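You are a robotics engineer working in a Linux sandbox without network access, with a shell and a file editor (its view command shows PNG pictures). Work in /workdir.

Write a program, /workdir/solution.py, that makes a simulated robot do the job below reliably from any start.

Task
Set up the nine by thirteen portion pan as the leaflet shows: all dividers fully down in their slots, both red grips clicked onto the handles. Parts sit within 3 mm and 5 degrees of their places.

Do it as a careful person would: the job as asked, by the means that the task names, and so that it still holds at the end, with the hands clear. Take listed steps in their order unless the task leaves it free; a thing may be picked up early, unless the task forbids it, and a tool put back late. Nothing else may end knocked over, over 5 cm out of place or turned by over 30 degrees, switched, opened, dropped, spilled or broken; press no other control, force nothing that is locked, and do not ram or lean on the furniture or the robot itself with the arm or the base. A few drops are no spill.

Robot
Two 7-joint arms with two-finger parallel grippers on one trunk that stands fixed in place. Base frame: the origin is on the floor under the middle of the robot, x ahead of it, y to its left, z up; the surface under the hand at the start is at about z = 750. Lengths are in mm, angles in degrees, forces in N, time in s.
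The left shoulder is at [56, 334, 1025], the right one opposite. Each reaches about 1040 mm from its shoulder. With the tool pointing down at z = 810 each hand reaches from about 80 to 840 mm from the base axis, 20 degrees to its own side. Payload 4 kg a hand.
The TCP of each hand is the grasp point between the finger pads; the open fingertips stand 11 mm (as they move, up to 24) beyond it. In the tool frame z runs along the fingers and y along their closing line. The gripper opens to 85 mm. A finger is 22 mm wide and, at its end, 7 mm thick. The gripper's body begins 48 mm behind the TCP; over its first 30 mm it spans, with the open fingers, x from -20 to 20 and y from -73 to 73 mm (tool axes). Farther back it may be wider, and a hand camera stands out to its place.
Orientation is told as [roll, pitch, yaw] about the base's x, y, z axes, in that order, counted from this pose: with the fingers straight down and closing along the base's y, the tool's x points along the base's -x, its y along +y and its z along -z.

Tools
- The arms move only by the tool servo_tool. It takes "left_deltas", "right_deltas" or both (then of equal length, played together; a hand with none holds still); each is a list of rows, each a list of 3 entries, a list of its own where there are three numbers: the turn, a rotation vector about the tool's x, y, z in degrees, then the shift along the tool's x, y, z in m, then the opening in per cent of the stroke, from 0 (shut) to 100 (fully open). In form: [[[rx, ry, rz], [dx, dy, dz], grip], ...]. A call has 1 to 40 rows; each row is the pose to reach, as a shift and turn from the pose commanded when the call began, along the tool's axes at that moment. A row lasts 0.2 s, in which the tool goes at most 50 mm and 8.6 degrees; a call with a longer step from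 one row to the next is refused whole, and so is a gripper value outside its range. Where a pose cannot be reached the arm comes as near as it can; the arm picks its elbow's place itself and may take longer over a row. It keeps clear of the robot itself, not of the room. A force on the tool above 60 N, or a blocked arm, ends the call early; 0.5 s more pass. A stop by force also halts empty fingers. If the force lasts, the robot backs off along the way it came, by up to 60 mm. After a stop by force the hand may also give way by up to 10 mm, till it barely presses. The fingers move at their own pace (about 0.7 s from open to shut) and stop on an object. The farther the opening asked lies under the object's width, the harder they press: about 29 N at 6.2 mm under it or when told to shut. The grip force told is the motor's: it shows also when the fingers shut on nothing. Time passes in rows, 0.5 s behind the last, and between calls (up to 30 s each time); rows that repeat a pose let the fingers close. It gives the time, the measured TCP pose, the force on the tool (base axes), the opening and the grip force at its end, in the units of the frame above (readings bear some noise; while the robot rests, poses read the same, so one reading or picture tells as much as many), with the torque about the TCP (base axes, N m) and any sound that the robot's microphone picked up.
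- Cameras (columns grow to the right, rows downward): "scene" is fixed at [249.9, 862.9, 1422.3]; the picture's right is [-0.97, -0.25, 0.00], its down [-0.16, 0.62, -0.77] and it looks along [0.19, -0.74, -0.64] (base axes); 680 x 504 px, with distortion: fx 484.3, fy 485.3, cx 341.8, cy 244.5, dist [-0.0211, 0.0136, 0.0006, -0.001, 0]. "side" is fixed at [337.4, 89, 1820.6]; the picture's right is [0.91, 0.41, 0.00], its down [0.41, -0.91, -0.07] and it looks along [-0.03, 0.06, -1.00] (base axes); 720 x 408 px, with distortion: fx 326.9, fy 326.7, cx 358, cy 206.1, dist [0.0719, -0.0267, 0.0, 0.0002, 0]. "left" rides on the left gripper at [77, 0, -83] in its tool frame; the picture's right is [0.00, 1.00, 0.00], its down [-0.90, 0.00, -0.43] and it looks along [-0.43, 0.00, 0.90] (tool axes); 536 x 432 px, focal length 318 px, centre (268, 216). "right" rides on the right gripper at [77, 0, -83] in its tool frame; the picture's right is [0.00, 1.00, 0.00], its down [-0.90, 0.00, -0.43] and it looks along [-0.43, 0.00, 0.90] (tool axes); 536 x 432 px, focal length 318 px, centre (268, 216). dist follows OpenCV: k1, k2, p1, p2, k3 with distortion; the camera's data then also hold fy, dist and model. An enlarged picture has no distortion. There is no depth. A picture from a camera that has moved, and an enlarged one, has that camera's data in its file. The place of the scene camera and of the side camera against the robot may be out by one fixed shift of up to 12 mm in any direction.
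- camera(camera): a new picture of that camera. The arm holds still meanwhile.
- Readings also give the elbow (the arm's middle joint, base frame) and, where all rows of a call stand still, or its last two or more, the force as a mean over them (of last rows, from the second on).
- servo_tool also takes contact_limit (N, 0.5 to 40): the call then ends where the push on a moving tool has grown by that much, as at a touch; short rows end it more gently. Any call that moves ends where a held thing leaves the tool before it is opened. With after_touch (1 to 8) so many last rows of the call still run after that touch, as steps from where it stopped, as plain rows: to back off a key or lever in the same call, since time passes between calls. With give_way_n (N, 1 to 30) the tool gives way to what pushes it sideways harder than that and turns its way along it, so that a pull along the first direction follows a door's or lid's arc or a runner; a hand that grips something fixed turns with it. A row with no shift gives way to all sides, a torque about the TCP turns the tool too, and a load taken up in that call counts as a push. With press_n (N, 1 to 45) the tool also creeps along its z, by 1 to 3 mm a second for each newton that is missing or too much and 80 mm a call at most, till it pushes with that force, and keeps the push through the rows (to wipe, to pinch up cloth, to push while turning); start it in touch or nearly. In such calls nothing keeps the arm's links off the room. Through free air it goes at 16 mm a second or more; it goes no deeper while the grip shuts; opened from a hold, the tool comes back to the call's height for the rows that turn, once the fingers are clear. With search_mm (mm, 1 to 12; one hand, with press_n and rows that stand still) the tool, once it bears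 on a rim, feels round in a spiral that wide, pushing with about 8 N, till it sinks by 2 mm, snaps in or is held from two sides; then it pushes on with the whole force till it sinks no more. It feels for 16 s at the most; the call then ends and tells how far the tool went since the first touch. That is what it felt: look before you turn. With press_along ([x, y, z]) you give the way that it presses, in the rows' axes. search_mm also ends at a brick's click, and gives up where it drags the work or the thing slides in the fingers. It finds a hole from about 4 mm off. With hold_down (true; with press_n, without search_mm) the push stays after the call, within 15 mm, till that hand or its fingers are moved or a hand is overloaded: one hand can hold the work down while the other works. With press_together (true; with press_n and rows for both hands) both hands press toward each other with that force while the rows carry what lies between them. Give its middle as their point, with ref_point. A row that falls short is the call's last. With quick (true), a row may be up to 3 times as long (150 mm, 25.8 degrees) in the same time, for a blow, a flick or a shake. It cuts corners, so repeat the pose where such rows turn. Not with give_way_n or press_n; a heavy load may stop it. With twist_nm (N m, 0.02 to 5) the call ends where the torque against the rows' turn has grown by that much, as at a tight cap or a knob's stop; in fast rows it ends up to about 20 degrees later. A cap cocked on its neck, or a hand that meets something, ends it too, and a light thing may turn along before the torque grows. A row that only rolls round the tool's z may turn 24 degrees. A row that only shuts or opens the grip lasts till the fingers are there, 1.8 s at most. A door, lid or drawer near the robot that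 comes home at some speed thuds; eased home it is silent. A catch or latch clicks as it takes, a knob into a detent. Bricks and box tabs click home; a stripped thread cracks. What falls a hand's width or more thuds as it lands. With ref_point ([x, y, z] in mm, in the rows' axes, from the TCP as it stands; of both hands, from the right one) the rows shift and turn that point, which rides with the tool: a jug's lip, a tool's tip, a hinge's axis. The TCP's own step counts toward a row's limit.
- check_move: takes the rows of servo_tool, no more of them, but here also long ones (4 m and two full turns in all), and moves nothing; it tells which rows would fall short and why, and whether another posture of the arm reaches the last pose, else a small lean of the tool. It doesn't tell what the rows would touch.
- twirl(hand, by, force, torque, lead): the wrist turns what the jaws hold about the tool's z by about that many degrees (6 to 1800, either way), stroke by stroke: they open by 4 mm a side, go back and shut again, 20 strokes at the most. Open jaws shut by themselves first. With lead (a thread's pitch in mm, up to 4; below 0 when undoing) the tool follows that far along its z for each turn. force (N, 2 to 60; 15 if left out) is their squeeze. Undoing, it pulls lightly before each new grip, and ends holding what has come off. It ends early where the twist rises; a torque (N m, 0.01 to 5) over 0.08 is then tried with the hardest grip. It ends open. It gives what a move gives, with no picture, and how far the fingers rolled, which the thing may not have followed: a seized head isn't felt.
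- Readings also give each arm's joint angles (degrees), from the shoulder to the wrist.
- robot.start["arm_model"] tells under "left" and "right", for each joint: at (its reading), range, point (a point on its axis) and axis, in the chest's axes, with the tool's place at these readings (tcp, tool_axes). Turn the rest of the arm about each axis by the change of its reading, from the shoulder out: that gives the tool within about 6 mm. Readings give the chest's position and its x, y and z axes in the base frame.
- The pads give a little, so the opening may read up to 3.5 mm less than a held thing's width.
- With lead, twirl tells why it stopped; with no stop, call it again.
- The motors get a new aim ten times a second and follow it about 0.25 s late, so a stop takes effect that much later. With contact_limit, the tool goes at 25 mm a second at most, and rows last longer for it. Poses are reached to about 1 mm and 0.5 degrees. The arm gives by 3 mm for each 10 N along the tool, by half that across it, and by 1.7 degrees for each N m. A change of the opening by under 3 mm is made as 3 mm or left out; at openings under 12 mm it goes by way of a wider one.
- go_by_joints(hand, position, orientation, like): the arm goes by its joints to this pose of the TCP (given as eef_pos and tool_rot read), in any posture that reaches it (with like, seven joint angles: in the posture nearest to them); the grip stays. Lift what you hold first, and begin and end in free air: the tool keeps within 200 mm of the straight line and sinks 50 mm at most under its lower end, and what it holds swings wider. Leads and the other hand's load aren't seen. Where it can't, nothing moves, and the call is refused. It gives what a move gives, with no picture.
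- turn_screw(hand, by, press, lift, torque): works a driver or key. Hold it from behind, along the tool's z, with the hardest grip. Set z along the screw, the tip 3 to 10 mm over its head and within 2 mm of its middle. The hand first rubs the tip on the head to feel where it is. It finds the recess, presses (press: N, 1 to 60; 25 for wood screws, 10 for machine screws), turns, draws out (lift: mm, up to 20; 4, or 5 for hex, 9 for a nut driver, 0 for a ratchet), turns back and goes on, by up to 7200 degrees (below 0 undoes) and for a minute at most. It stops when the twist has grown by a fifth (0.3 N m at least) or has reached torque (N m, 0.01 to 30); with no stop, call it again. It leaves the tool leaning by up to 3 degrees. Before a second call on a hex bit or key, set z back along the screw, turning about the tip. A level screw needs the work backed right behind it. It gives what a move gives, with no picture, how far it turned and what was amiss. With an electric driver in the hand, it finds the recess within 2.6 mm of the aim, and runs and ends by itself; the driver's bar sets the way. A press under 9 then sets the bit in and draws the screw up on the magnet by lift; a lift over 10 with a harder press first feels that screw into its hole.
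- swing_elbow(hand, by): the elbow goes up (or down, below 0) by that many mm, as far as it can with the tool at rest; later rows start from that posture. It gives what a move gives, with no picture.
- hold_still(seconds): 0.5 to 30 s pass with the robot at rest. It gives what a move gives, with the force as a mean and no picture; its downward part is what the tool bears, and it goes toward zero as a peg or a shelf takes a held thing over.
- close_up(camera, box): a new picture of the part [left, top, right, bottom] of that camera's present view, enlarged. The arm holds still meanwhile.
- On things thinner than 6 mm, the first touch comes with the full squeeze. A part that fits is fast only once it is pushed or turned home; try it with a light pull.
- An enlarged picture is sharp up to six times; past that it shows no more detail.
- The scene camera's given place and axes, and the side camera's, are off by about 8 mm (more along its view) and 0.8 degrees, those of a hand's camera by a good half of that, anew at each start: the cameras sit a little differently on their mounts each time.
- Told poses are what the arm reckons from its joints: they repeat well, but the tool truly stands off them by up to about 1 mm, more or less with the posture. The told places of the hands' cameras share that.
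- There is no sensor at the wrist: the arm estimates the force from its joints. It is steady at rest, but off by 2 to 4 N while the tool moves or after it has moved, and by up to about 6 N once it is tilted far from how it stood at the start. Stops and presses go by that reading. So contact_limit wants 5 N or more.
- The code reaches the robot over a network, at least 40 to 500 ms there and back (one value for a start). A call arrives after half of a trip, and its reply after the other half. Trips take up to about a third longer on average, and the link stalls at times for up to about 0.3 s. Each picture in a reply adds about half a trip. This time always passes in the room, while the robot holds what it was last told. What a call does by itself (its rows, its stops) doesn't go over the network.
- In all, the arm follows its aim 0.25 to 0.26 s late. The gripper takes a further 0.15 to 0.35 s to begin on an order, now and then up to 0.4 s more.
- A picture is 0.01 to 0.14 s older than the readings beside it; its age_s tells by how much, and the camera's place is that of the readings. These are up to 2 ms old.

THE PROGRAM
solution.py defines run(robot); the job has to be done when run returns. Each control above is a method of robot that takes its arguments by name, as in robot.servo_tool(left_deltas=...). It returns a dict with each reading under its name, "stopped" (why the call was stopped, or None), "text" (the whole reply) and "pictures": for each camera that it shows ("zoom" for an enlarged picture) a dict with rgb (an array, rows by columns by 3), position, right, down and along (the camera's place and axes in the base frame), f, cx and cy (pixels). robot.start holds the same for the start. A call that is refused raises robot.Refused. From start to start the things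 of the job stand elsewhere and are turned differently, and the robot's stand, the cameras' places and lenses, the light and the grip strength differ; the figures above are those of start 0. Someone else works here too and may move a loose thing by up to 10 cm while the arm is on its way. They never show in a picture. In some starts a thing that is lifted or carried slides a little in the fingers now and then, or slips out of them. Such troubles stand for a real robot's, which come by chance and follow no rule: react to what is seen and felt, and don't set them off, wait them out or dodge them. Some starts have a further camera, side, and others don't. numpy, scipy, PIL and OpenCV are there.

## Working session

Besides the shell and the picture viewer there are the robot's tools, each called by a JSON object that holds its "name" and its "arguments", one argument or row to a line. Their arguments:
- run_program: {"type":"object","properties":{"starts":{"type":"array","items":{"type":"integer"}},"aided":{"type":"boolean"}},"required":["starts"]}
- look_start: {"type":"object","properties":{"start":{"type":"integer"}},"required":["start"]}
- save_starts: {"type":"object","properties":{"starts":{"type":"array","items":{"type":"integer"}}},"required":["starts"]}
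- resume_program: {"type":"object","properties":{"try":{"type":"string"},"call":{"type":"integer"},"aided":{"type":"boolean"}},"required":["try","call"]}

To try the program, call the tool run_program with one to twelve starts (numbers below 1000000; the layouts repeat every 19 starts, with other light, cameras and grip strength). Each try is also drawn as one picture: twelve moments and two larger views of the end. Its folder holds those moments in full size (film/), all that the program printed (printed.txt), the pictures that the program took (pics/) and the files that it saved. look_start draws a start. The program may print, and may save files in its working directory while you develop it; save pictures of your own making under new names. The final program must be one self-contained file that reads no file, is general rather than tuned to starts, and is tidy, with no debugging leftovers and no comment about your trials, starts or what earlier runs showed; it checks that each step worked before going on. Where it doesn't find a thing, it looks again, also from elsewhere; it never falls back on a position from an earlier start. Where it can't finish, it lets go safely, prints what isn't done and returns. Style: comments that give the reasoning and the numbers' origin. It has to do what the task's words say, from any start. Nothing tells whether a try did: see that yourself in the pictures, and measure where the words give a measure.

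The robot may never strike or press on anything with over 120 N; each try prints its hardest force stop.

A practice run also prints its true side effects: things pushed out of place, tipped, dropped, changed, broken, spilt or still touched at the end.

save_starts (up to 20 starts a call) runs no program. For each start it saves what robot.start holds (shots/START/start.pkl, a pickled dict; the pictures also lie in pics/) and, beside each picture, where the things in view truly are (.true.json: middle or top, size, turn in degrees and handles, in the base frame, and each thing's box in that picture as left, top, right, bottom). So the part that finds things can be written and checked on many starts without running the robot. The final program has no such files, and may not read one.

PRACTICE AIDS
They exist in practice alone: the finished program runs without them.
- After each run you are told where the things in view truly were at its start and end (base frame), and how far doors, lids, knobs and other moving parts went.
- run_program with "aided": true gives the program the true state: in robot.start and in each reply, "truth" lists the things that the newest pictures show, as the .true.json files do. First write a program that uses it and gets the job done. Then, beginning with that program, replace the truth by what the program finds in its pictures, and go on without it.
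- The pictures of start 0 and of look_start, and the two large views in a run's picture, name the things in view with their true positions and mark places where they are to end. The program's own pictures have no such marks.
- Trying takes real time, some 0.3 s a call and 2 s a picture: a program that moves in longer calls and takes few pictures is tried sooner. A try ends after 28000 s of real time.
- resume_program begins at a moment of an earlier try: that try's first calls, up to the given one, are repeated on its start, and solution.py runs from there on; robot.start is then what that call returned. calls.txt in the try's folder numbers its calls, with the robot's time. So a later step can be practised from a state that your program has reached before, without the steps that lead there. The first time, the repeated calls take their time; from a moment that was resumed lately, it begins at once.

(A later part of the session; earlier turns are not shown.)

```bash
cd /workdir && cat src/c_view.py; cat src/x_force.py src/x_dump.py src/x_loop.py src/dev.py
```

```text
# ---------------------------------------------------------------- pictures

class View:
    """A hand camera's picture, with the camera's place.

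    hand.lens corrects the told camera: a shift and a turn in its own axes, and
    the focal length in per cent.
    """

    def __init__(self, picture, hand):
        self.hand = hand
        self.rgb = picture["rgb"].astype(np.float32)
        axes = np.array([picture["right"], picture["down"], picture["along"]]).T
        self.told = frame(picture["position"], Rotation.from_matrix(axes).as_matrix())
        self.f = picture["f"]
        self.centre = np.array([picture["cx"], picture["cy"]]) - 0.5  # pixel middles are whole numbers here
        self.size = np.array(self.rgb.shape[1::-1])
        self.warmth = self.rgb[..., 0] - self.rgb[..., 2]  # wood is warm, pan and steel are not
        # Edge strengths are taken on the root of the brightness, which evens out the grain.
        root = cv2.GaussianBlur(np.sqrt(self.rgb + 4), (0, 0), 0.8)
        self.slopes = np.dstack([cv2.Sobel(root, -1, 1, 0, scale=1 / 8), cv2.Sobel(root, -1, 0, 1, scale=1 / 8)])
        self.open = np.ones(self.rgb.shape[:2], np.uint8)
        self.hide(hand, 6)

    def cover(self, corners):
        """Takes what a convex thing with these corners covers out of the picture."""
        local = put(inv(self.camera()), corners)
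        if local[:, 2].max() > 5:
            pixels = self.centre + self.f * local[:, :2] / np.maximum(local[:, 2:], 5)
            hull = cv2.convexHull(np.clip(pixels, -2e4, 2e4).astype(np.int32))
            cv2.fillConvexPoly(self.open, hull, 0)
            cv2.polylines(self.open, [hull], True, 0, 7)
        return self

    def hide(self, hand, count=None):
        """Takes that hand's gripper, or the first pieces of it, out of the picture."""
        for piece in gripper_pieces(hand.width)[:count]:
            self.cover(put(hand.pose, piece))
        return self

    def without(self, corners):
        view = copy.copy(self)
        view.open = self.open.copy()
        return view.cover(corners)

    def without_edges(self, boxes):
        """A copy without the long edges of these boxes, given by their corners."""
        view = copy.copy(self)
        view.open = self.open.copy()
        for corners in boxes:
            pixels = np.clip(np.rint(self.pixels(corners)), -2e4, 2e4).astype(int).tolist()
            for i, j in itertools.product(range(8), (1, 2, 4)):
                if i & j and norm(corners[i] - corners[i - j]) > 80:
                    cv2.line(view.open, pixels[i], pixels[i - j], 0, 3)
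        return view

    def camera(self, lens=None):
        return nudged(shifted(self.told, self.hand.offset), self.hand.lens if lens is None else lens)

    @property
    def eye(self):
        return self.camera()[:3, 3]

    def focal(self, lens=None):
        return self.f * (1 + (self.hand.lens if lens is None else lens)[6] / 100)

    def pixels(self, points, lens=None):
        local = put(inv(self.camera(lens)), points)
        return self.centre + self.focal(lens) * local[..., :2] / np.maximum(local[..., 2:], 1)

    def rays(self, pixels):
        flat = (np.asarray(pixels) - self.centre) / self.focal()
        return unit(np.concatenate([flat, np.ones_like(flat[..., :1])], -1) @ self.camera()[:3, :3].T)

    def on_level(self, pixels, z):
        rays = self.rays(pixels)
        return self.eye + rays * ((z - self.eye[2]) / np.minimum(rays[..., 2:], -1e-3))

    def shows(self, pixels):
        """Which of the pixels lie in the picture and are not covered."""
        inside = ((pixels > 2) & (pixels < self.size - 3)).all(-1)
        u, v = np.moveaxis(np.clip(pixels + 0.5, 0, self.size - 1).astype(int), -1, 0)
        return inside & (self.open[v, u] > 0)

    def normals(self, points, tangents):
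        """The pixels of points on edges, and unit vectors across these edges in the picture."""
        pixels = self.pixels(points)
        along = unit(self.pixels(points + tangents) - pixels)
        return pixels, np.stack([along[..., 1], -along[..., 0]], -1)

    def from_above(self, image, origin, shape, scale, z):
        """The image redrawn as a map of the level z (rows along x), and where that map is valid."""
        cells = np.stack(np.meshgrid(np.arange(shape[0]), np.arange(shape[1]), [0], indexing="ij"), -1)[:, :, 0]
        pixels = self.pixels(cells * scale + [origin[0], origin[1], z])
        return sample(image, pixels), self.shows(pixels)


def sample(image, pixels):
    """The image's values at any array of pixel places, interpolated."""
    flat = pixels.reshape(-1, 2).astype(np.float32)
    rows = np.concatenate([flat, np.zeros((-len(flat) % 1024, 2), np.float32)]).reshape(-1, 1024, 2)
    values = cv2.remap(image, rows, None, cv2.INTER_LINEAR, borderMode=cv2.BORDER_REPLICATE)
    return values.reshape(-1, *image.shape[2:])[:len(flat)].reshape(*pixels.shape[:-1], *image.shape[2:])


def peaks(profiles, offsets):
    """Place and height of each row's maximum; the height is 0 where that lies at the row's end."""
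    rows, best = np.arange(len(profiles)), profiles.argmax(1)
    k = np.clip(best, 1, len(offsets) - 2)
    a, b, c = profiles[rows, k - 1], profiles[rows, k], profiles[rows, k + 1]
    place = offsets[k] + (offsets[1] - offsets[0]) * np.clip(0.5 * (a - c) / np.minimum(a - 2 * b + c, -1e-9), -1, 1)
    return place, np.where(k == best, b, 0)


# ---------------------------------------------------------------- the pan

def rim_samples():
    """Points on the rim's middle line and the outward direction at each, in the pan's frame."""
    points, outward = [], []
    for axis, side in itertools.product((0, 1), (-1, 1)):
        reach = RIM[1 - axis] - 14  # short of the rounded corners
        for along in np.linspace(-reach, reach, int(reach / 3)):
            outward.append(np.eye(3)[axis] * side)
            points.append(outward[-1] * RIM[axis] + np.eye(3)[1 - axis] * along + UP * (RIM_TOP - 1.5))
    return np.array(points), np.array(outward)


RIM_POINTS, RIM_OUTWARD = rim_samples()


class RimEdges:
    """Where a picture shows the step from the dark pan to the wood, near the rim of a guessed pose."""

    def __init__(self, view, pan, reach):
        eye = put(inv(pan), view.eye)
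        tangents = np.cross(UP, RIM_OUTWARD)
        # The rim is round, so its outline lies beside its middle line, square to the line of sight.
        aside = unit(np.cross(tangents, eye - RIM_POINTS))
        points = RIM_POINTS + 1.3 * aside
        pixels, normals = view.normals(put(pan, points), tangents @ pan[:3, :3].T)
        normals *= np.sign(((view.pixels(put(pan, points + aside)) - pixels) * normals).sum(1))[:, None]
        offsets = np.arange(-reach - 3, reach + 3.01, 0.5)
        along = np.stack([-normals[:, 1], normals[:, 0]], 1)[:, None, None] * np.arange(-2, 3)[:, None]
        places = pixels[:, None, None] + offsets[:, None, None] * normals[:, None, None] + along
        rise = ndimage.gaussian_filter1d(sample(view.warmth, places).mean(2), 1.5, axis=1, order=1) * 2
        place, height = peaks(rise[:, 6:-6], offsets[6:-6])
        # A wall that is seen from outside mirrors the wood and has no such step.
        expected = view.shows(pixels) & (((eye - RIM_POINTS) * RIM_OUTWARD).sum(1) < 25)
        found = expected & (height > 3)
        self.view, self.expected = view, np.abs(RIM_OUTWARD[expected, :2]).sum(0)  # on the long and the short walls
        self.points, self.outward = points[found], RIM_OUTWARD[found]
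        self.pixels, self.normals = (pixels + place[:, None] * normals)[found], normals[found]

    def misses(self, pan, lens=None):
        return ((self.view.pixels(put(pan, self.points), lens) - self.pixels) * self.normals).sum(1)


def slid(pose, d):
    """The pose moved by d = (x, y, yaw) in its own level."""
    return pose @ level([d[0], d[1], 0], d[2])


def solve(residuals, count, scatter=0.3):
    """Least squares that gives little weight to misses beyond the scatter (pixels)."""
    return least_squares(residuals, np.zeros(count), loss="soft_l1", f_scale=scatter, max_nfev=12).x


def fit_pan(view, guess, reach=8):
    """The pan's pose in this picture, or None if its rim is not near the guess."""
    pan = guess
    for width in (reach, 3, 2):
        edges = RimEdges(view, pan, width)
        if len(edges.points) < 20:
            return None
        # A side that is not in view leaves the guess as it is.
        pan = slid(pan, solve(lambda d: np.r_[edges.misses(slid(pan, d)), 0.15 * d], 3))
    # A pan that has slid along two of its walls still fits those, so each pair has to agree on its own.
    edges = RimEdges(view, pan, 2)
    good = np.abs(edges.outward[np.abs(edges.misses(pan)) < 0.7, :2]).sum(0)
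    return pan if (good > np.maximum(10, 0.4 * edges.expected)).all() else None


def search_pan(view):
    """A rough pose of the pan: the rectangle of its size that is cool inside and warm all round."""
    scale, origin, shape = 3.0, np.array([100.0, -600.0]), (290, 420)
    hue = view.warmth / (view.rgb[..., 0] + view.rgb[..., 2] + 20)
    warm, valid = view.from_above(np.clip(hue, 0.05, 0.25) / 0.2, origin, shape, scale, BOARD_Z + RIM_TOP)
    best, pad = (0.0, None), 80
    padded, seen = np.pad(warm, pad), np.pad(valid, pad)
    for yaw in range(-60, 61, 2):
        sides = []
        for outward in (X, -X, Y, -Y):
            middle = RIM_POINTS[RIM_OUTWARD @ outward > 0][::2]
            steps = np.zeros(shape, np.float32)
            for point in middle:
                (a, b), (c, d) = (np.rint((turn(UP * yaw) @ (point + outward * k))[:2] / scale).astype(int) + pad
                                  for k in (7, -5))
                outer, inner = np.s_[a:a + shape[0], b:b + shape[1]], np.s_[c:c + shape[0], d:d + shape[1]]
                steps += (padded[outer] - padded[inner]) * (seen[outer] & seen[inner])
            sides.append(steps / len(middle))
        score = np.sort(sides, 0)[1:3].mean(0) + np.mean(sides, 0)  # one side may be hidden
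        if score.max() > best[0]:
            cell = np.unravel_index(score.argmax(), shape)
            best = (score.max(), level([*(origin + scale * np.array(cell)), BOARD_Z], yaw))
    return best[1] if best[0] > 0.6 else None


def calibrate(hand, views, pan):
    """Fits the hand's lens to several views of the rim, and returns the pan's pose.

    The priors: the mount is off by some 5 mm and 0.5 degrees, and each single
    reading of the arm by some 0.3 mm and 0.06 degrees.
    """
    mount = 0.3 / np.array([3, 3, 8, 0.5, 0.5, 0.5, 0.3])
    reading = 0.3 / np.array([0.3, 0.3, 0.3, 0.06, 0.06, 0.06])
    own = np.zeros((len(views), 6))
    # A mount that is 10 mm off puts the rim up to 25 pixels off in the turned views.
    for reach in (28, 16, 10, 5, 3, 3):
        edges = [RimEdges(view, pan, reach) for view in views]

        def residuals(d):
            lens, each = hand.lens + d[3:10], own + d[10:].reshape(-1, 6)
            misses = [e.misses(slid(pan, d), lens + np.r_[extra, 0]) for e, extra in zip(edges, each)]
            return np.concatenate(misses + [mount * lens, (reading * each).ravel()])

        d = solve(residuals, 10 + own.size, reach / 10)
        pan, hand.lens, own = slid(pan, d), hand.lens + d[3:10], own + d[10:].reshape(-1, 6)
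    if any(fit_pan(view, pan, 3) is None for view in views):
        raise Trouble(f"the {hand.name} camera's views of the pan do not agree")
    return pan


# dev: forced drops
DROP = dict(armed=False, left=0)
def freeze(v): return dict(rgb=v.rgb.astype(np.uint8),told=v.told,f=v.f,centre=v.centre,open=v.open,lens=v.hand.lens,offset=v.hand.offset,name=v.hand.name)
_init=Job.__init__
def init(self,robot):
    global JOB,RNG
    _init(self,robot); JOB=self; RNG=np.random.default_rng(int(robot.start['pictures']['left']['rgb'].sum())+SEED)
Job.__init__=init
def arm(kind):
    DROP.update(armed=True,left=float(RNG.uniform(*RANGE[kind.name])),kind=kind)
def hook(spy,name,kw):
    if name!='servo_tool' or not DROP['armed']: return
    h=JOB.left if 'left_deltas' in kw else JOB.right
    if h.load is not DROP['kind'] or h.other.load: return
    rows=kw[h.name+'_deltas']; last=np.zeros(3)
    for k,r in enumerate(rows):
        DROP['left']-=np.linalg.norm(np.array(r[1])*1000-last); last=np.array(r[1])*1000
        if DROP['left']<0:
            new=[list(q) for q in rows[:k+2]]; new+=[list(new[-1]) for _ in range(3)]
            for q in new[k:]: q[2]=(h.hold.width+7)/.85
            new+=[[new[-1][0],new[-1][1],0.0] for _ in range(5)]
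            kw[h.name+'_deltas']=new[:40]; kw.pop('contact_limit',None); DROP['armed']=False; print('FORCED DROP row',k,'of',len(rows)); return
def dev_setup(spy): spy.hook=hook


# dev: samples for offline work
def _freeze(v): return dict(rgb=v.rgb.astype(np.uint8),told=v.told,f=v.f,centre=v.centre,open=v.open,lens=v.hand.lens,offset=v.hand.offset,name=v.hand.name)
_seek=seek_divider
def seek_divider(kind,views,rough,known,ground):
    r=_seek(kind,views,rough,known,ground); known=known[1:]
    pickle.dump(dict(kind=kind.name,views=[_freeze(v) for v in views],rough=rough,known=known,result=r,truth=SPY.truth),open(f'seek{SPY.n:04d}.pkl','wb')); return r
_choose=choose_grasp
def choose_grasp(hands,kind,part,seat,ground,tried=()):
    r=_choose(hands,kind,part,seat,ground,tried); j=DUMP['job']
    if j.lost is not None: pickle.dump(dict(kind=kind.name,part=part,seat=seat,pan=j.pan,blocks=j.blocks(),tried=tried,hands=[h.name for h in hands],giver=j.holder and (j.holder.name,j.holder.pose,j.holder.width)),open(f'plan{SPY.n:04d}.pkl','wb'))
    return r
DUMP={}
_survey=Job.survey
def survey(self): DUMP['job']=self; _survey(self)
Job.survey=survey
SEED=5
RANGE={'long divider':(20,330),'short divider':(20,330),'grip':(20,200)}
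_fill=Job.fill
PLAN={}
def fill(self,kind,slot):
    if not PLAN: PLAN.update({LONG:set(RNG.choice(3,1)),SHORT:set(RNG.choice(6,2,False)),GRIP:set(RNG.choice(2,1))})
    if sum(k is kind for k,_ in self.done) in PLAN[kind]: arm(kind)
    _fill(self,kind,slot); DROP['armed']=False
Job.fill=fill


# ======== development harness ========
import builtins, pickle, time, traceback
_LOG = open('log.txt', 'w')
def print(*a):
    builtins.print(*a, file=_LOG, flush=True)
np.set_printoptions(legacy="1.25", precision=1, suppress=True, linewidth=200)
class Spy:
    def __init__(s, robot):
        s.r = robot; s.start = robot.start; s.Refused = robot.Refused; s.n = 0; s.truth = robot.start.get('truth'); s.f = open('replies.pkl', 'wb'); s.hook = None
        pickle.dump(robot.start, s.f)
    def __getattr__(s, name):
        def call(**kw):
            if s.hook: s.hook(s, name, kw)
            try: o = getattr(s.r, name)(**kw)
            except s.Refused as e:
                print('   REFUSED', name, e); pickle.dump(('refused', name, str(e)), s.f); raise
            s.n += 1
            keep = dict(o)
            if name not in ('camera', 'close_up'): keep['pictures'] = {}
            pickle.dump((s.n, name, kw, keep), s.f); s.f.flush()
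            if o.get('truth') is not None and name in ('camera', 'close_up'): s.truth = o['truth']
            h = kw.get('hand') or kw.get('camera') or ('left' if 'left_deltas' in kw else 'right')
            extra = [l[:160] for l in o['text'].split('\n') if not l.startswith(('left', 'right', 'chest', 'time_s'))]
            if name in ('servo_tool', 'go_by_joints'):
                opt = {k: v for k, v in kw.items() if k in ('contact_limit', 'press_n', 'give_way_n')}
                print(f"   #{s.n} {o['time_s']:.0f}s {h[0]} {name[:2]}", np.array(o[h + '_eef_pos']), np.round(o[h + '_tool_rot']).astype(int), 'F', np.round(o[h + '_wrist_force']).astype(int), 'w', o[h + '_grip_width'], 'q', np.round(o[h + '_joint angles']).astype(int), opt or '', extra or '')
            elif name == 'check_move': print(f"   #{s.n} check {h[0]}", extra)
            else: print(f"   #{s.n} {name} {h}", kw.get('box', ''), [l for l in extra if 'heard' in l] or '')
            return o
        return call
def truth_near(kind, part):
    ts = [t for t in (SPY.truth or []) if kind.name in t['name'] and 'holder' not in t['name']]
    if not ts: return ''
    t = min(ts, key=lambda t: norm(t['centre'] - part[:3, 3]))
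    return 'err %s tilt %s' % (np.round(part[:3, 3] - t['centre']).astype(int), t['tilt'])
_run = run
SPY = None
def run(robot):
    global SPY
    SPY = Spy(robot); t = time.process_time()
    if 'dev_setup' in globals(): dev_setup(SPY)
    try: _run(SPY)
    except Exception: print(traceback.format_exc()); builtins.print(traceback.format_exc()[-600:])
    builtins.print(''.join(l for l in open('log.txt') if 'again' in l or l.startswith(('Stopped','All nine')))[-900:])
    print('cpu', round(time.process_time() - t))
```

```bash
cd /workdir && ls | head -80; cat ln.sh key.sh; ls -d tries/* 2>/dev/null | tail -8; cat src/d_plates.py | sed -n 1,188p
```

```text
__pycache__
build.sh
e1.py
e2.py
e3.py
e4.py
e5.py
e6.py
e7.py
ed.py
held
key.sh
lg.sh
lint.py
ln.sh
off.py
old
pics
pk.py
replay.py
rp.py
runs
shots
solution.py
src
start0
t10.py
t11.py
t12.py
t13.py
t14.py
t15.py
t16.py
t17.py
t18.py
t19.py
t2.py
t20.py
t21.py
t22.py
t23.py
t24.py
t25.py
t26.py
t27.py
t28.py
t29.py
t3.py
t30.py
t31.py
t32.py
t33.py
t34.py
t35.py
t36.py
t37.py
t38.py
t39.py
t4.py
t40.py
t41.py
t42.py
t43.py
t44.py
t45.py
t46.py
t47.py
t48.py
t49.py
t5.py
t6.py
t7.py
t8.py
t9.py
txt.py
txt2.py
v
#!/bin/bash
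# ln.sh run first last : log lines between two call numbers
awk -v a=$2 -v b=$3 '/^   #/{n=substr($1,2)+0} n>=a&&n<=b' runs/$1/log.txt | sed -E 's/the force on the tool changed by as much as.*/contact/; s/; the commanded pose is now.*//; s/ q \[[^]]*\]//; s/ +/ /g; s/\[ /[/g; s/\{.contact_limit.: ([0-9]+)\}/cl\1/; s/ se / /' | cut -c1-${4:-150}
#!/bin/bash
# key.sh run [from] [to]: key lines, each with the last call number before it
awk '/^   #/{n=$1} /^(CHECK|SEEN|PICK|DRAG|HELD|PASS|FORCED|CAUGHT|Trace|Stopped|clicks)|again|Error/{print n, $0}' runs/$1/log.txt | sed -E "s/ divider//; s/'//g; s/; trying again/ !!/; s/ +/ /g; s/\[ /[/g; s/ \]/]/g; s/: / /g; s/,//g" | grep -v -E "PICK (long|short) .* 79[23].[0-9]?\] .roll 0" | sed -n "${2:-1},${3:-200}p" | cut -c1-130


# ---------------------------------------------------------------- the dividers
# The dividers mirror what is round them, so only their edges can be relied on.

# First steps of a fit (three shifts, three turns), for a divider that stands in slots and for any other.
UPRIGHT_SPREAD = np.array([0.3, 0.6, 0.1, 0.1, 0.05, 0.2])
FREE_SPREAD = np.array([1, 1, 1, 2, 0.4, 0.4])


def variants(pose, steps):
    """The pose, nudged by each row of steps."""
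    moves = np.tile(np.eye(4), (len(steps), 1, 1))
    moves[:, :3, 3] = steps[:, :3]
    moves[:, :3, :3] = Rotation.from_rotvec(steps[:, 3:], degrees=True).as_matrix()
    return pose @ moves


def edge_strength(view, pixels, along):
    """0 to 1: how plainly an edge runs through each pixel in that direction; grain gives about 0.1."""
    slopes = sample(view.slopes, pixels)
    across = norm(slopes[..., :3] * along[..., 1:] - slopes[..., 3:] * along[..., :1])
    other = norm(slopes[..., :3] * along[..., :1] + slopes[..., 3:] * along[..., 1:])
    clear = np.maximum(across - other, 0)
    return clear / (clear + 0.3)


def broadside(poses, view):
    """0 to 1: how much of its face each divider shows; seen edge-on, its outline is a single line."""
    facing = np.abs((unit(view.eye - poses[:, :3, 3]) * poses[:, :3, 1]).sum(1))
    return np.clip(facing / 0.3 - 0.3, 0, 1)[:, None]


def outline_support(kind, poses, view, chosen):
    """For each pose and chosen point of the outline: the edge strength there, and its weight."""
    local = (inv(view.camera()) @ poses).astype(np.float32)
    R, t = local[:, :3, :3].transpose(0, 2, 1), local[:, None, :3, 3]
    outward = kind.outward[chosen].astype(np.float32)
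    points = kind.points[chosen].astype(np.float32) @ R + t
    tangents = np.cross(outward, Y).astype(np.float32) @ R
    to_face = -HALF_THICK * R[:, 1:2] * np.sign((R[:, 1:2] * t).sum(-1, keepdims=True))
    along = unit(tangents[..., :2] * points[..., 2:] - points[..., :2] * tangents[..., 2:])
    near, far = (np.float32(view.focal()) * p[..., :2] / np.maximum(p[..., 2:], 1) + view.centre.astype(np.float32)
                 for p in (points + to_face, points - to_face))
    # Where the 2 mm rim of the sheet faces the camera, it shows a second edge.
    rim_shows = ((outward @ R) * points).sum(-1) < 0
    strength = edge_strength(view, near, along)
    strength = np.where(rim_shows, (strength + edge_strength(view, far, along)) / 2, strength)
    return strength, view.shows(near) * np.where(kind.lengthwise[chosen], 1, broadside(poses, view))


def match(kind, poses, views, chosen=None):
    """How well the outline fits the views at each pose; the long and the cross edges count alike."""
    if chosen is None:
        return (match(kind, poses, views, kind.lengthwise) + match(kind, poses, views, ~kind.lengthwise)) / 2
    scores = []
    for first in range(0, len(poses), 2000):
        found = [outline_support(kind, poses[first:first + 2000], view, chosen) for view in views]
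        total = sum((strength * seen).sum(1) for strength, seen in found)
        count = sum(seen.sum(1) for _, seen in found)
        scores.append(total / np.maximum(count, 0.4 * len(kind.points[chosen]) * len(views)))
    return np.concatenate(scores)


def refine(kind, pose, views, spread, rounds=10, count=120):
    """Climbs to the best match near the pose; spread is the first step size in its six freedoms."""
    random = np.random.default_rng(0)
    middle, cloud = np.zeros(6), random.normal(size=(count, 6)) * spread
    for _ in range(rounds):
        steps = middle + cloud
        steps[0] = middle
        # Of equal matches, the one nearer to the given pose wins.
        scores = match(kind, variants(pose, steps), views) - 0.002 * ((steps / np.maximum(spread, 1e-6)) ** 2).sum(1)
        best = steps[np.argsort(-scores)[:count // 8]]
        cloud = random.normal(size=(count, len(best))) @ (best - middle) / np.sqrt(len(best))
        middle = best.mean(0)
    pose = nudged(pose, middle)
    return pose, match(kind, pose[None], views)[0]


def polish(kind, pose, views, doubt):
    """Fits the outline to the edges within two pixels; doubt is how far the pose may be off."""
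    points, outward, d = kind.points, kind.outward, np.zeros(6)
    offsets = span(-2.5, 2.5, 0.25)
    for _ in range(3):
        at, edges = nudged(pose, d), []
        for view in views:
            eye = put(inv(at), view.eye)
            face, rim_shows = Y * HALF_THICK * np.sign(eye[1]), ((eye - points) * outward).sum(1) > 0
            local = np.r_[points + face, points[rim_shows] - face]
            tangents = np.cross(np.r_[outward, outward[rim_shows]], Y)
            pixels, normals = view.normals(put(at, local), tangents @ at[:3, :3].T)
            slopes = sample(view.slopes, pixels[:, None] + offsets[:, None] * normals[:, None])
            across = norm(slopes[..., :3] * normals[:, None, :1] + slopes[..., 3:] * normals[:, None, 1:])
            place, height = peaks(across * np.exp(-offsets ** 2 / 12), offsets)
            weight = view.shows(pixels) * np.clip(height - 0.15, 0, 0.6) / 0.6
            edges.append((view, local, pixels + place[:, None] * normals, normals, weight))

        def residuals(step):
            moved = nudged(pose, d + step)
            return np.concatenate([((view.pixels(put(moved, local)) - pixels) * normals).sum(1) * weight
                                   for view, local, pixels, normals, weight in edges] + [0.6 * (d + step) / doubt])

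        d = d + least_squares(residuals, np.zeros(6), loss="cauchy", f_scale=0.5, max_nfev=8).x
    return nudged(pose, d)


def leaders(steps, scores, margin, count):
    """Indices of the best steps that differ from each other by more than the margin."""
    chosen = []
    for k in np.argsort(-scores)[:4000]:
        if all((np.abs(steps[k] - steps[j]) > margin).any() for j in chosen):
            chosen.append(k)
            if len(chosen) == count:
                break
    return chosen


def fit_in_plane(kind, guess, views, slide, sink, pivot):
    """The pose and the match of a divider that may have moved that far, but only within its plane."""
    swing = np.degrees(0.8 / kind.half)  # moves the ends by less than a pixel
    steps = grid([0], [0], span(-sink, sink, 0.7), [0], span(-pivot, pivot, swing), [0])
    scores = match(kind, variants(guess, steps), views, kind.lengthwise)
    tries = []
    for k in leaders(steps, scores, [1, 1, 2, 1, 3 * swing, 1], 6):
        poses = variants(nudged(guess, steps[k]), grid(span(-slide, slide, 0.5), *[[0]] * 5))
        totals = match(kind, poses, views)
        tries.append((totals.max(), poses[totals.argmax()]))
    tries.sort(key=lambda item: -item[0])
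    fits = np.array([polish(kind, pose, views, np.array([2, 0.5, 2, 0.3, 1, 0.05])) for _, pose in tries[:3]])
    scores = match(kind, fits, views)
    return fits[scores.argmax()], scores.max()


def looks_raised(kind, slot, views, pans):
    """Whether a divider's top edge fits plainly better with an end raised; pans is the pan's pose in each view."""
    ends = grid(span(0, 54, 1.5), span(0, 54, 1.5))
    steps = np.zeros((len(ends), 6))
    steps[:, 2], steps[:, 4] = ends.mean(1), np.degrees((ends[:, 0] - ends[:, 1]) / (2 * kind.half))
    top = kind.points[:, 2] == HALF_HEIGHT
    scores = np.mean([match(kind, variants(pan @ slot, steps), [view], top) for view, pan in zip(views, pans)], 0)
    print("   lift", ends[scores.argmax()], round(scores[0], 2), round(scores.max(), 2))  # DEV
    # Its play in the slot can look like up to 7 mm.
    return ends[scores.argmax()].max() > 7 and scores.max() > scores[0] + 0.1


def standing(view, kind, pan):
    """Poses of the dividers of this kind that stand upright outside the pan, nearest to it first.

    From above, their top edges mirror the ceiling: thin lines that are much bluer than the wood.
    """
    size = 620
    origin = view.on_level(view.centre, RACK_TOP)[:2] - size / 2
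    cool = cv2.GaussianBlur(view.rgb[..., 2] - 0.5 * view.rgb[..., 0], (0, 0), 0.6)  # about 0 on wood
    ridge = cv2.morphologyEx(cool, cv2.MORPH_TOPHAT, np.ones((7, 7), np.uint8))
    lines, valid = view.from_above(np.clip(ridge / 16 - 0.3, 0, 1), origin, (size, size), 1.0, RACK_TOP)
    lines *= valid
    outline = put(pan, np.array([[1, 1, 0], [1, -1, 0], [-1, -1, 0], [-1, 1, 0]]) * [RIM[0] + 8, RIM[1] + 8, 0])
    cv2.fillConvexPoly(lines, np.rint(outline[:, 1::-1] - origin[::-1]).astype(np.int32), 0)
    end, found = int(kind.half) - 2, []
    for yaw in span(-40, 40, 0.8):
        turned = cv2.warpAffine(lines, cv2.getRotationMatrix2D((size / 2, size / 2), -yaw, 1), (size, size))
        # The line has to be there all along, and to stop at both ends.
        whole, piece = cv2.blur(turned, (3, 2 * end + 1)), cv2.blur(turned, (3, 21))
        ends = [np.roll(piece, s * (end - 10), 0) - np.roll(piece, s * (end + 11), 0) for s in (-1, 1)]
        score = np.minimum(np.minimum(*ends), whole) * 0.5 + (sum(ends) + 2 * whole) / 8
        best = score.max(0)
        for column in np.flatnonzero((best > 0.62) & (best == ndimage.maximum_filter1d(best, 15))):
            place = turn(UP * yaw) @ [score[:, column].argmax() - size / 2, column - size / 2, 0]
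            found.append((best[column], level(place + [*(origin + size / 2), RACK_TOP - HALF_HEIGHT], yaw)))
    poses = []
    for _, pose in sorted(found, key=lambda item: -item[0]):
        if all(abs(put(inv(other), pose[:3, 3])[1]) > 12 for other in poses):
            poses.append(pose)
    return sorted(poses, key=lambda pose: abs(put(inv(pose), pan[:3, 3])[1]))


def fit_held(kind, tool, guess, views):
    """A divider in the fingers, which it may have slid or pivoted between: its pose and the match."""
    pads = tool @ frame(UP * 15)
    steps = grid([0], [0], span(-10, 10, 1), [0], span(-20, 20, 0.5), [0])
    poses = variants(pads, steps) @ inv(pads) @ guess
    scores = match(kind, poses, views, kind.lengthwise) - 0.002 * norm(steps)
    fits = []
    for k in leaders(steps, scores, [1, 1, 2, 1, 2, 1], 4):
        slides = variants(poses[k], grid(span(-20, 20, 1), *[[0]] * 5))
        fits.append(refine(kind, slides[match(kind, slides, views).argmax()], views, FREE_SPREAD, 7, 80))
    return max(fits, key=lambda fit: fit[1])
```

```bash
cd /workdir && ls runs | tail -20; ./ln.sh 028_start151 136 165 200; ls runs/028_start151 | head -30; cat t41.py; cat rp.py
```

```text
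024_start135
025_start131
026_start136
026_start137
026_start138
026_start139
026_start140
026_start141
027_start131
027_start142
027_start143
027_start144
027_start145
027_start146
028_start146
028_start147
028_start148
028_start149
028_start150
028_start151
 #136 camera left 
 #137 284s l [535.6 390.9 1054.1] [-10 -13 180] F [1 -1 0] w 85.3 
 #138 camera left 
 #139 289s l [430.6 351.9 1056.1] [-5 -14 90] F [3 0 0] w 85.3 
 #140 camera left 
 #141 298s l [384.7 462.7 1054.9] [-3 -11 -42] F [2 -1 0] w 85.3 
 #142 300s l [374.4 488. 1055.5] [-10 -13 0] F [2 -1 -1] w 85.3 
 #143 camera left 
SEEN long divider [-58.6 246.8 16.3] x [-0.9 0.3 0.1] z [-0.3 -0.9 0. ] 0.8 err [0 0 -1] tilt 88
 #144 322s r [443.7 161.1 1034.3] [0 26 -180] F [0 3 2] w 85.3 
 #145 camera right 
pan moved [-0.1 0.1] 0.16
PICK long divider right [448.6 437.3 778.3] {'roll': 0, 'along': 125, 'lean': 0, 'depth': 25, 'skew': 30}
 #146 330s r [313.1 416.6 824.4] [58 4 -20] F [-2 3 1] w 28.3 
 #147 camera right 
last look [-0. -1.3 0. ] 0.71 [0.7]
 #148 331s r [316.2 425. 820.4] [58 4 -20] F [-3 3 2] w 28.3 
 #149 334s r [327.7 460.7 796.1] [58 4 -20] F [-2 2 0] w 28.3 cl7 
 #150 335s r [329.6 464.8 808.9] [60 4 -20] F [-4 5 10] w 2.3 
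 #151 341s r [352.2 460.9 889.6] [58 5 -20] F [-2 2 -5] w 7.5 cl20 
 #152 351s r [482. 190.6 905.6] [5 14 173] F [6 0 4] w 34.1 ['heard: thud, thud, thud', 'stops so far: 1', 'stopped in row 37 (right hand): the arm was blocked
the right hand did not get to [449. 65. 887.]; trying again
 #153 358s l [421.2 600.3 1060.1] [0 0 180] F [0 -1 0] w 85.3 ['stops so far: 1']
 #154 364s r [437.2 -448.7 1043.8] [-2 -1 179] F [2 2 3] w 2.1 ['stops so far: 1']
 #155 368s l [442.5 220.1 1035.3] [0 26 180] F [1 0 0] w 85.3 ['stops so far: 1']
 #156 camera left 
 #157 372s l [421. 600.3 1058.3] [0 0 -180] F [1 -2 0] w 85.3 ['stops so far: 1']
 #158 378s l [506.7 81.2 1192.2] [0 26 -180] F [2 -2 0] w 85.3 ['stops so far: 1']
 #159 camera left 
 #160 381s l [426.4 250.5 1192.1] [0 26 180] F [3 -2 1] w 85.3 ['stops so far: 1']
 #161 camera left 
 #162 387s l [421.9 600.1 1061.1] [0 0 180] F [1 -1 -1] w 85.3 ['stops so far: 1']
 #163 393s l [425.9 -99.4 1191.2] [0 26 180] F [3 -1 0] w 85.3 ['stops so far: 1']
 #164 camera left 
 #165 398s l [626.9 79.9 1191.6] [0 26 180] F [3 -1 0] w 85.3 ['stops so far: 1']
calls.txt
film
film.png
log.txt
pics
plan0143.pkl
printed.txt
replies.pkl
seek0143.pkl
solution.py
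from t17 import *
d='025_start131'
f=open(f'runs/{d}/replies.pkl','rb'); start=pickle.load(f); R={}
while True:
    try: r=pickle.load(f)
    except EOFError: break
    if r[0]!='refused': R[r[0]]=r[3]
    if r[0]==96: break
class Rb: pass
rb=Rb(); rb.start=start
link=Link(rb); link.reply=R[79]
L,Rr=Hand(link,'left'),Hand(link,'right'); L.other,Rr.other=Rr,L
Rr.offset=lenses(d)['right'].offset; Rr.aim=Rr.pose
pl=pickle.load(open(f'runs/{d}/plan0078.pkl','rb'))
part=pl['part']; L.load=LONG; L.held=inv(L.pose)@part
g=Ground(pl['pan'],pl['blocks'])
gr=choose_grasp([Rr],LONG,part,pl['seat'],g)
print(gr.hold.along,gr.hold.lean,gr.skew)
goal=backed(part@gr.pose,90)
print([round(Rr.room([T])) for T in Rr.way_to(goal)])
import pickle,numpy as np,cv2,sys,os
if os.path.exists('v/a.png'): os.remove('v/a.png')
def replies(d):
    f=open(f'runs/{d}/replies.pkl','rb'); start=pickle.load(f); out=[]
    while True:
        try: out.append(pickle.load(f))
        except EOFError: return start,out
def pics(d):
    last,R=replies(d); out={}
    for r in R:
        if r[0]=='refused': continue
        if 'left_eef_pos' in r[3]: last=r[3]
        if r[1] in('camera','close_up'): out[r[0]]=(r[2]['camera'],r[3]['pictures'].get('zoom') or r[3]['pictures'][r[2]['camera']],{**last,**r[3]})
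    return out
def mont(ims,cols,out,W=536,names=None):
    o=[]
    for i,im in enumerate(ims):
        h=int(W*0.806); sc=min(W/im.shape[1],h/im.shape[0])
        im=cv2.resize(im,None,fx=sc,fy=sc,interpolation=cv2.INTER_AREA if sc<1 else cv2.INTER_CUBIC)
        c=np.zeros((h,W,3),np.uint8); c[:im.shape[0],:im.shape[1]]=im[:h,:W]
        if names: cv2.putText(c,str(names[i]),(4,14),0,0.5,(0,255,255),1)
        o.append(c)
    while len(o)%cols: o.append(o[0]*0)
    cv2.imwrite(out,np.vstack([np.hstack(o[i:i+cols]) for i in range(0,len(o),cols)]))
if __name__=='__main__':
    ims=[];names=[]
    for a in sys.argv[3:]:
        d,ns=a.split(':'); P=pics(d)
        for n in (ns.split(',') if ns else P): ims.append(P[int(n)][1]['rgb'][...,::-1]); names.append(f'{d} {n}')
    mont(ims,int(sys.argv[1]),'v/a.png',int(sys.argv[2]),names)
```

```bash
cd /workdir && python rp.py 3 500 028_start151:136,138,140,143,147,156
```

```text
(no output)
```

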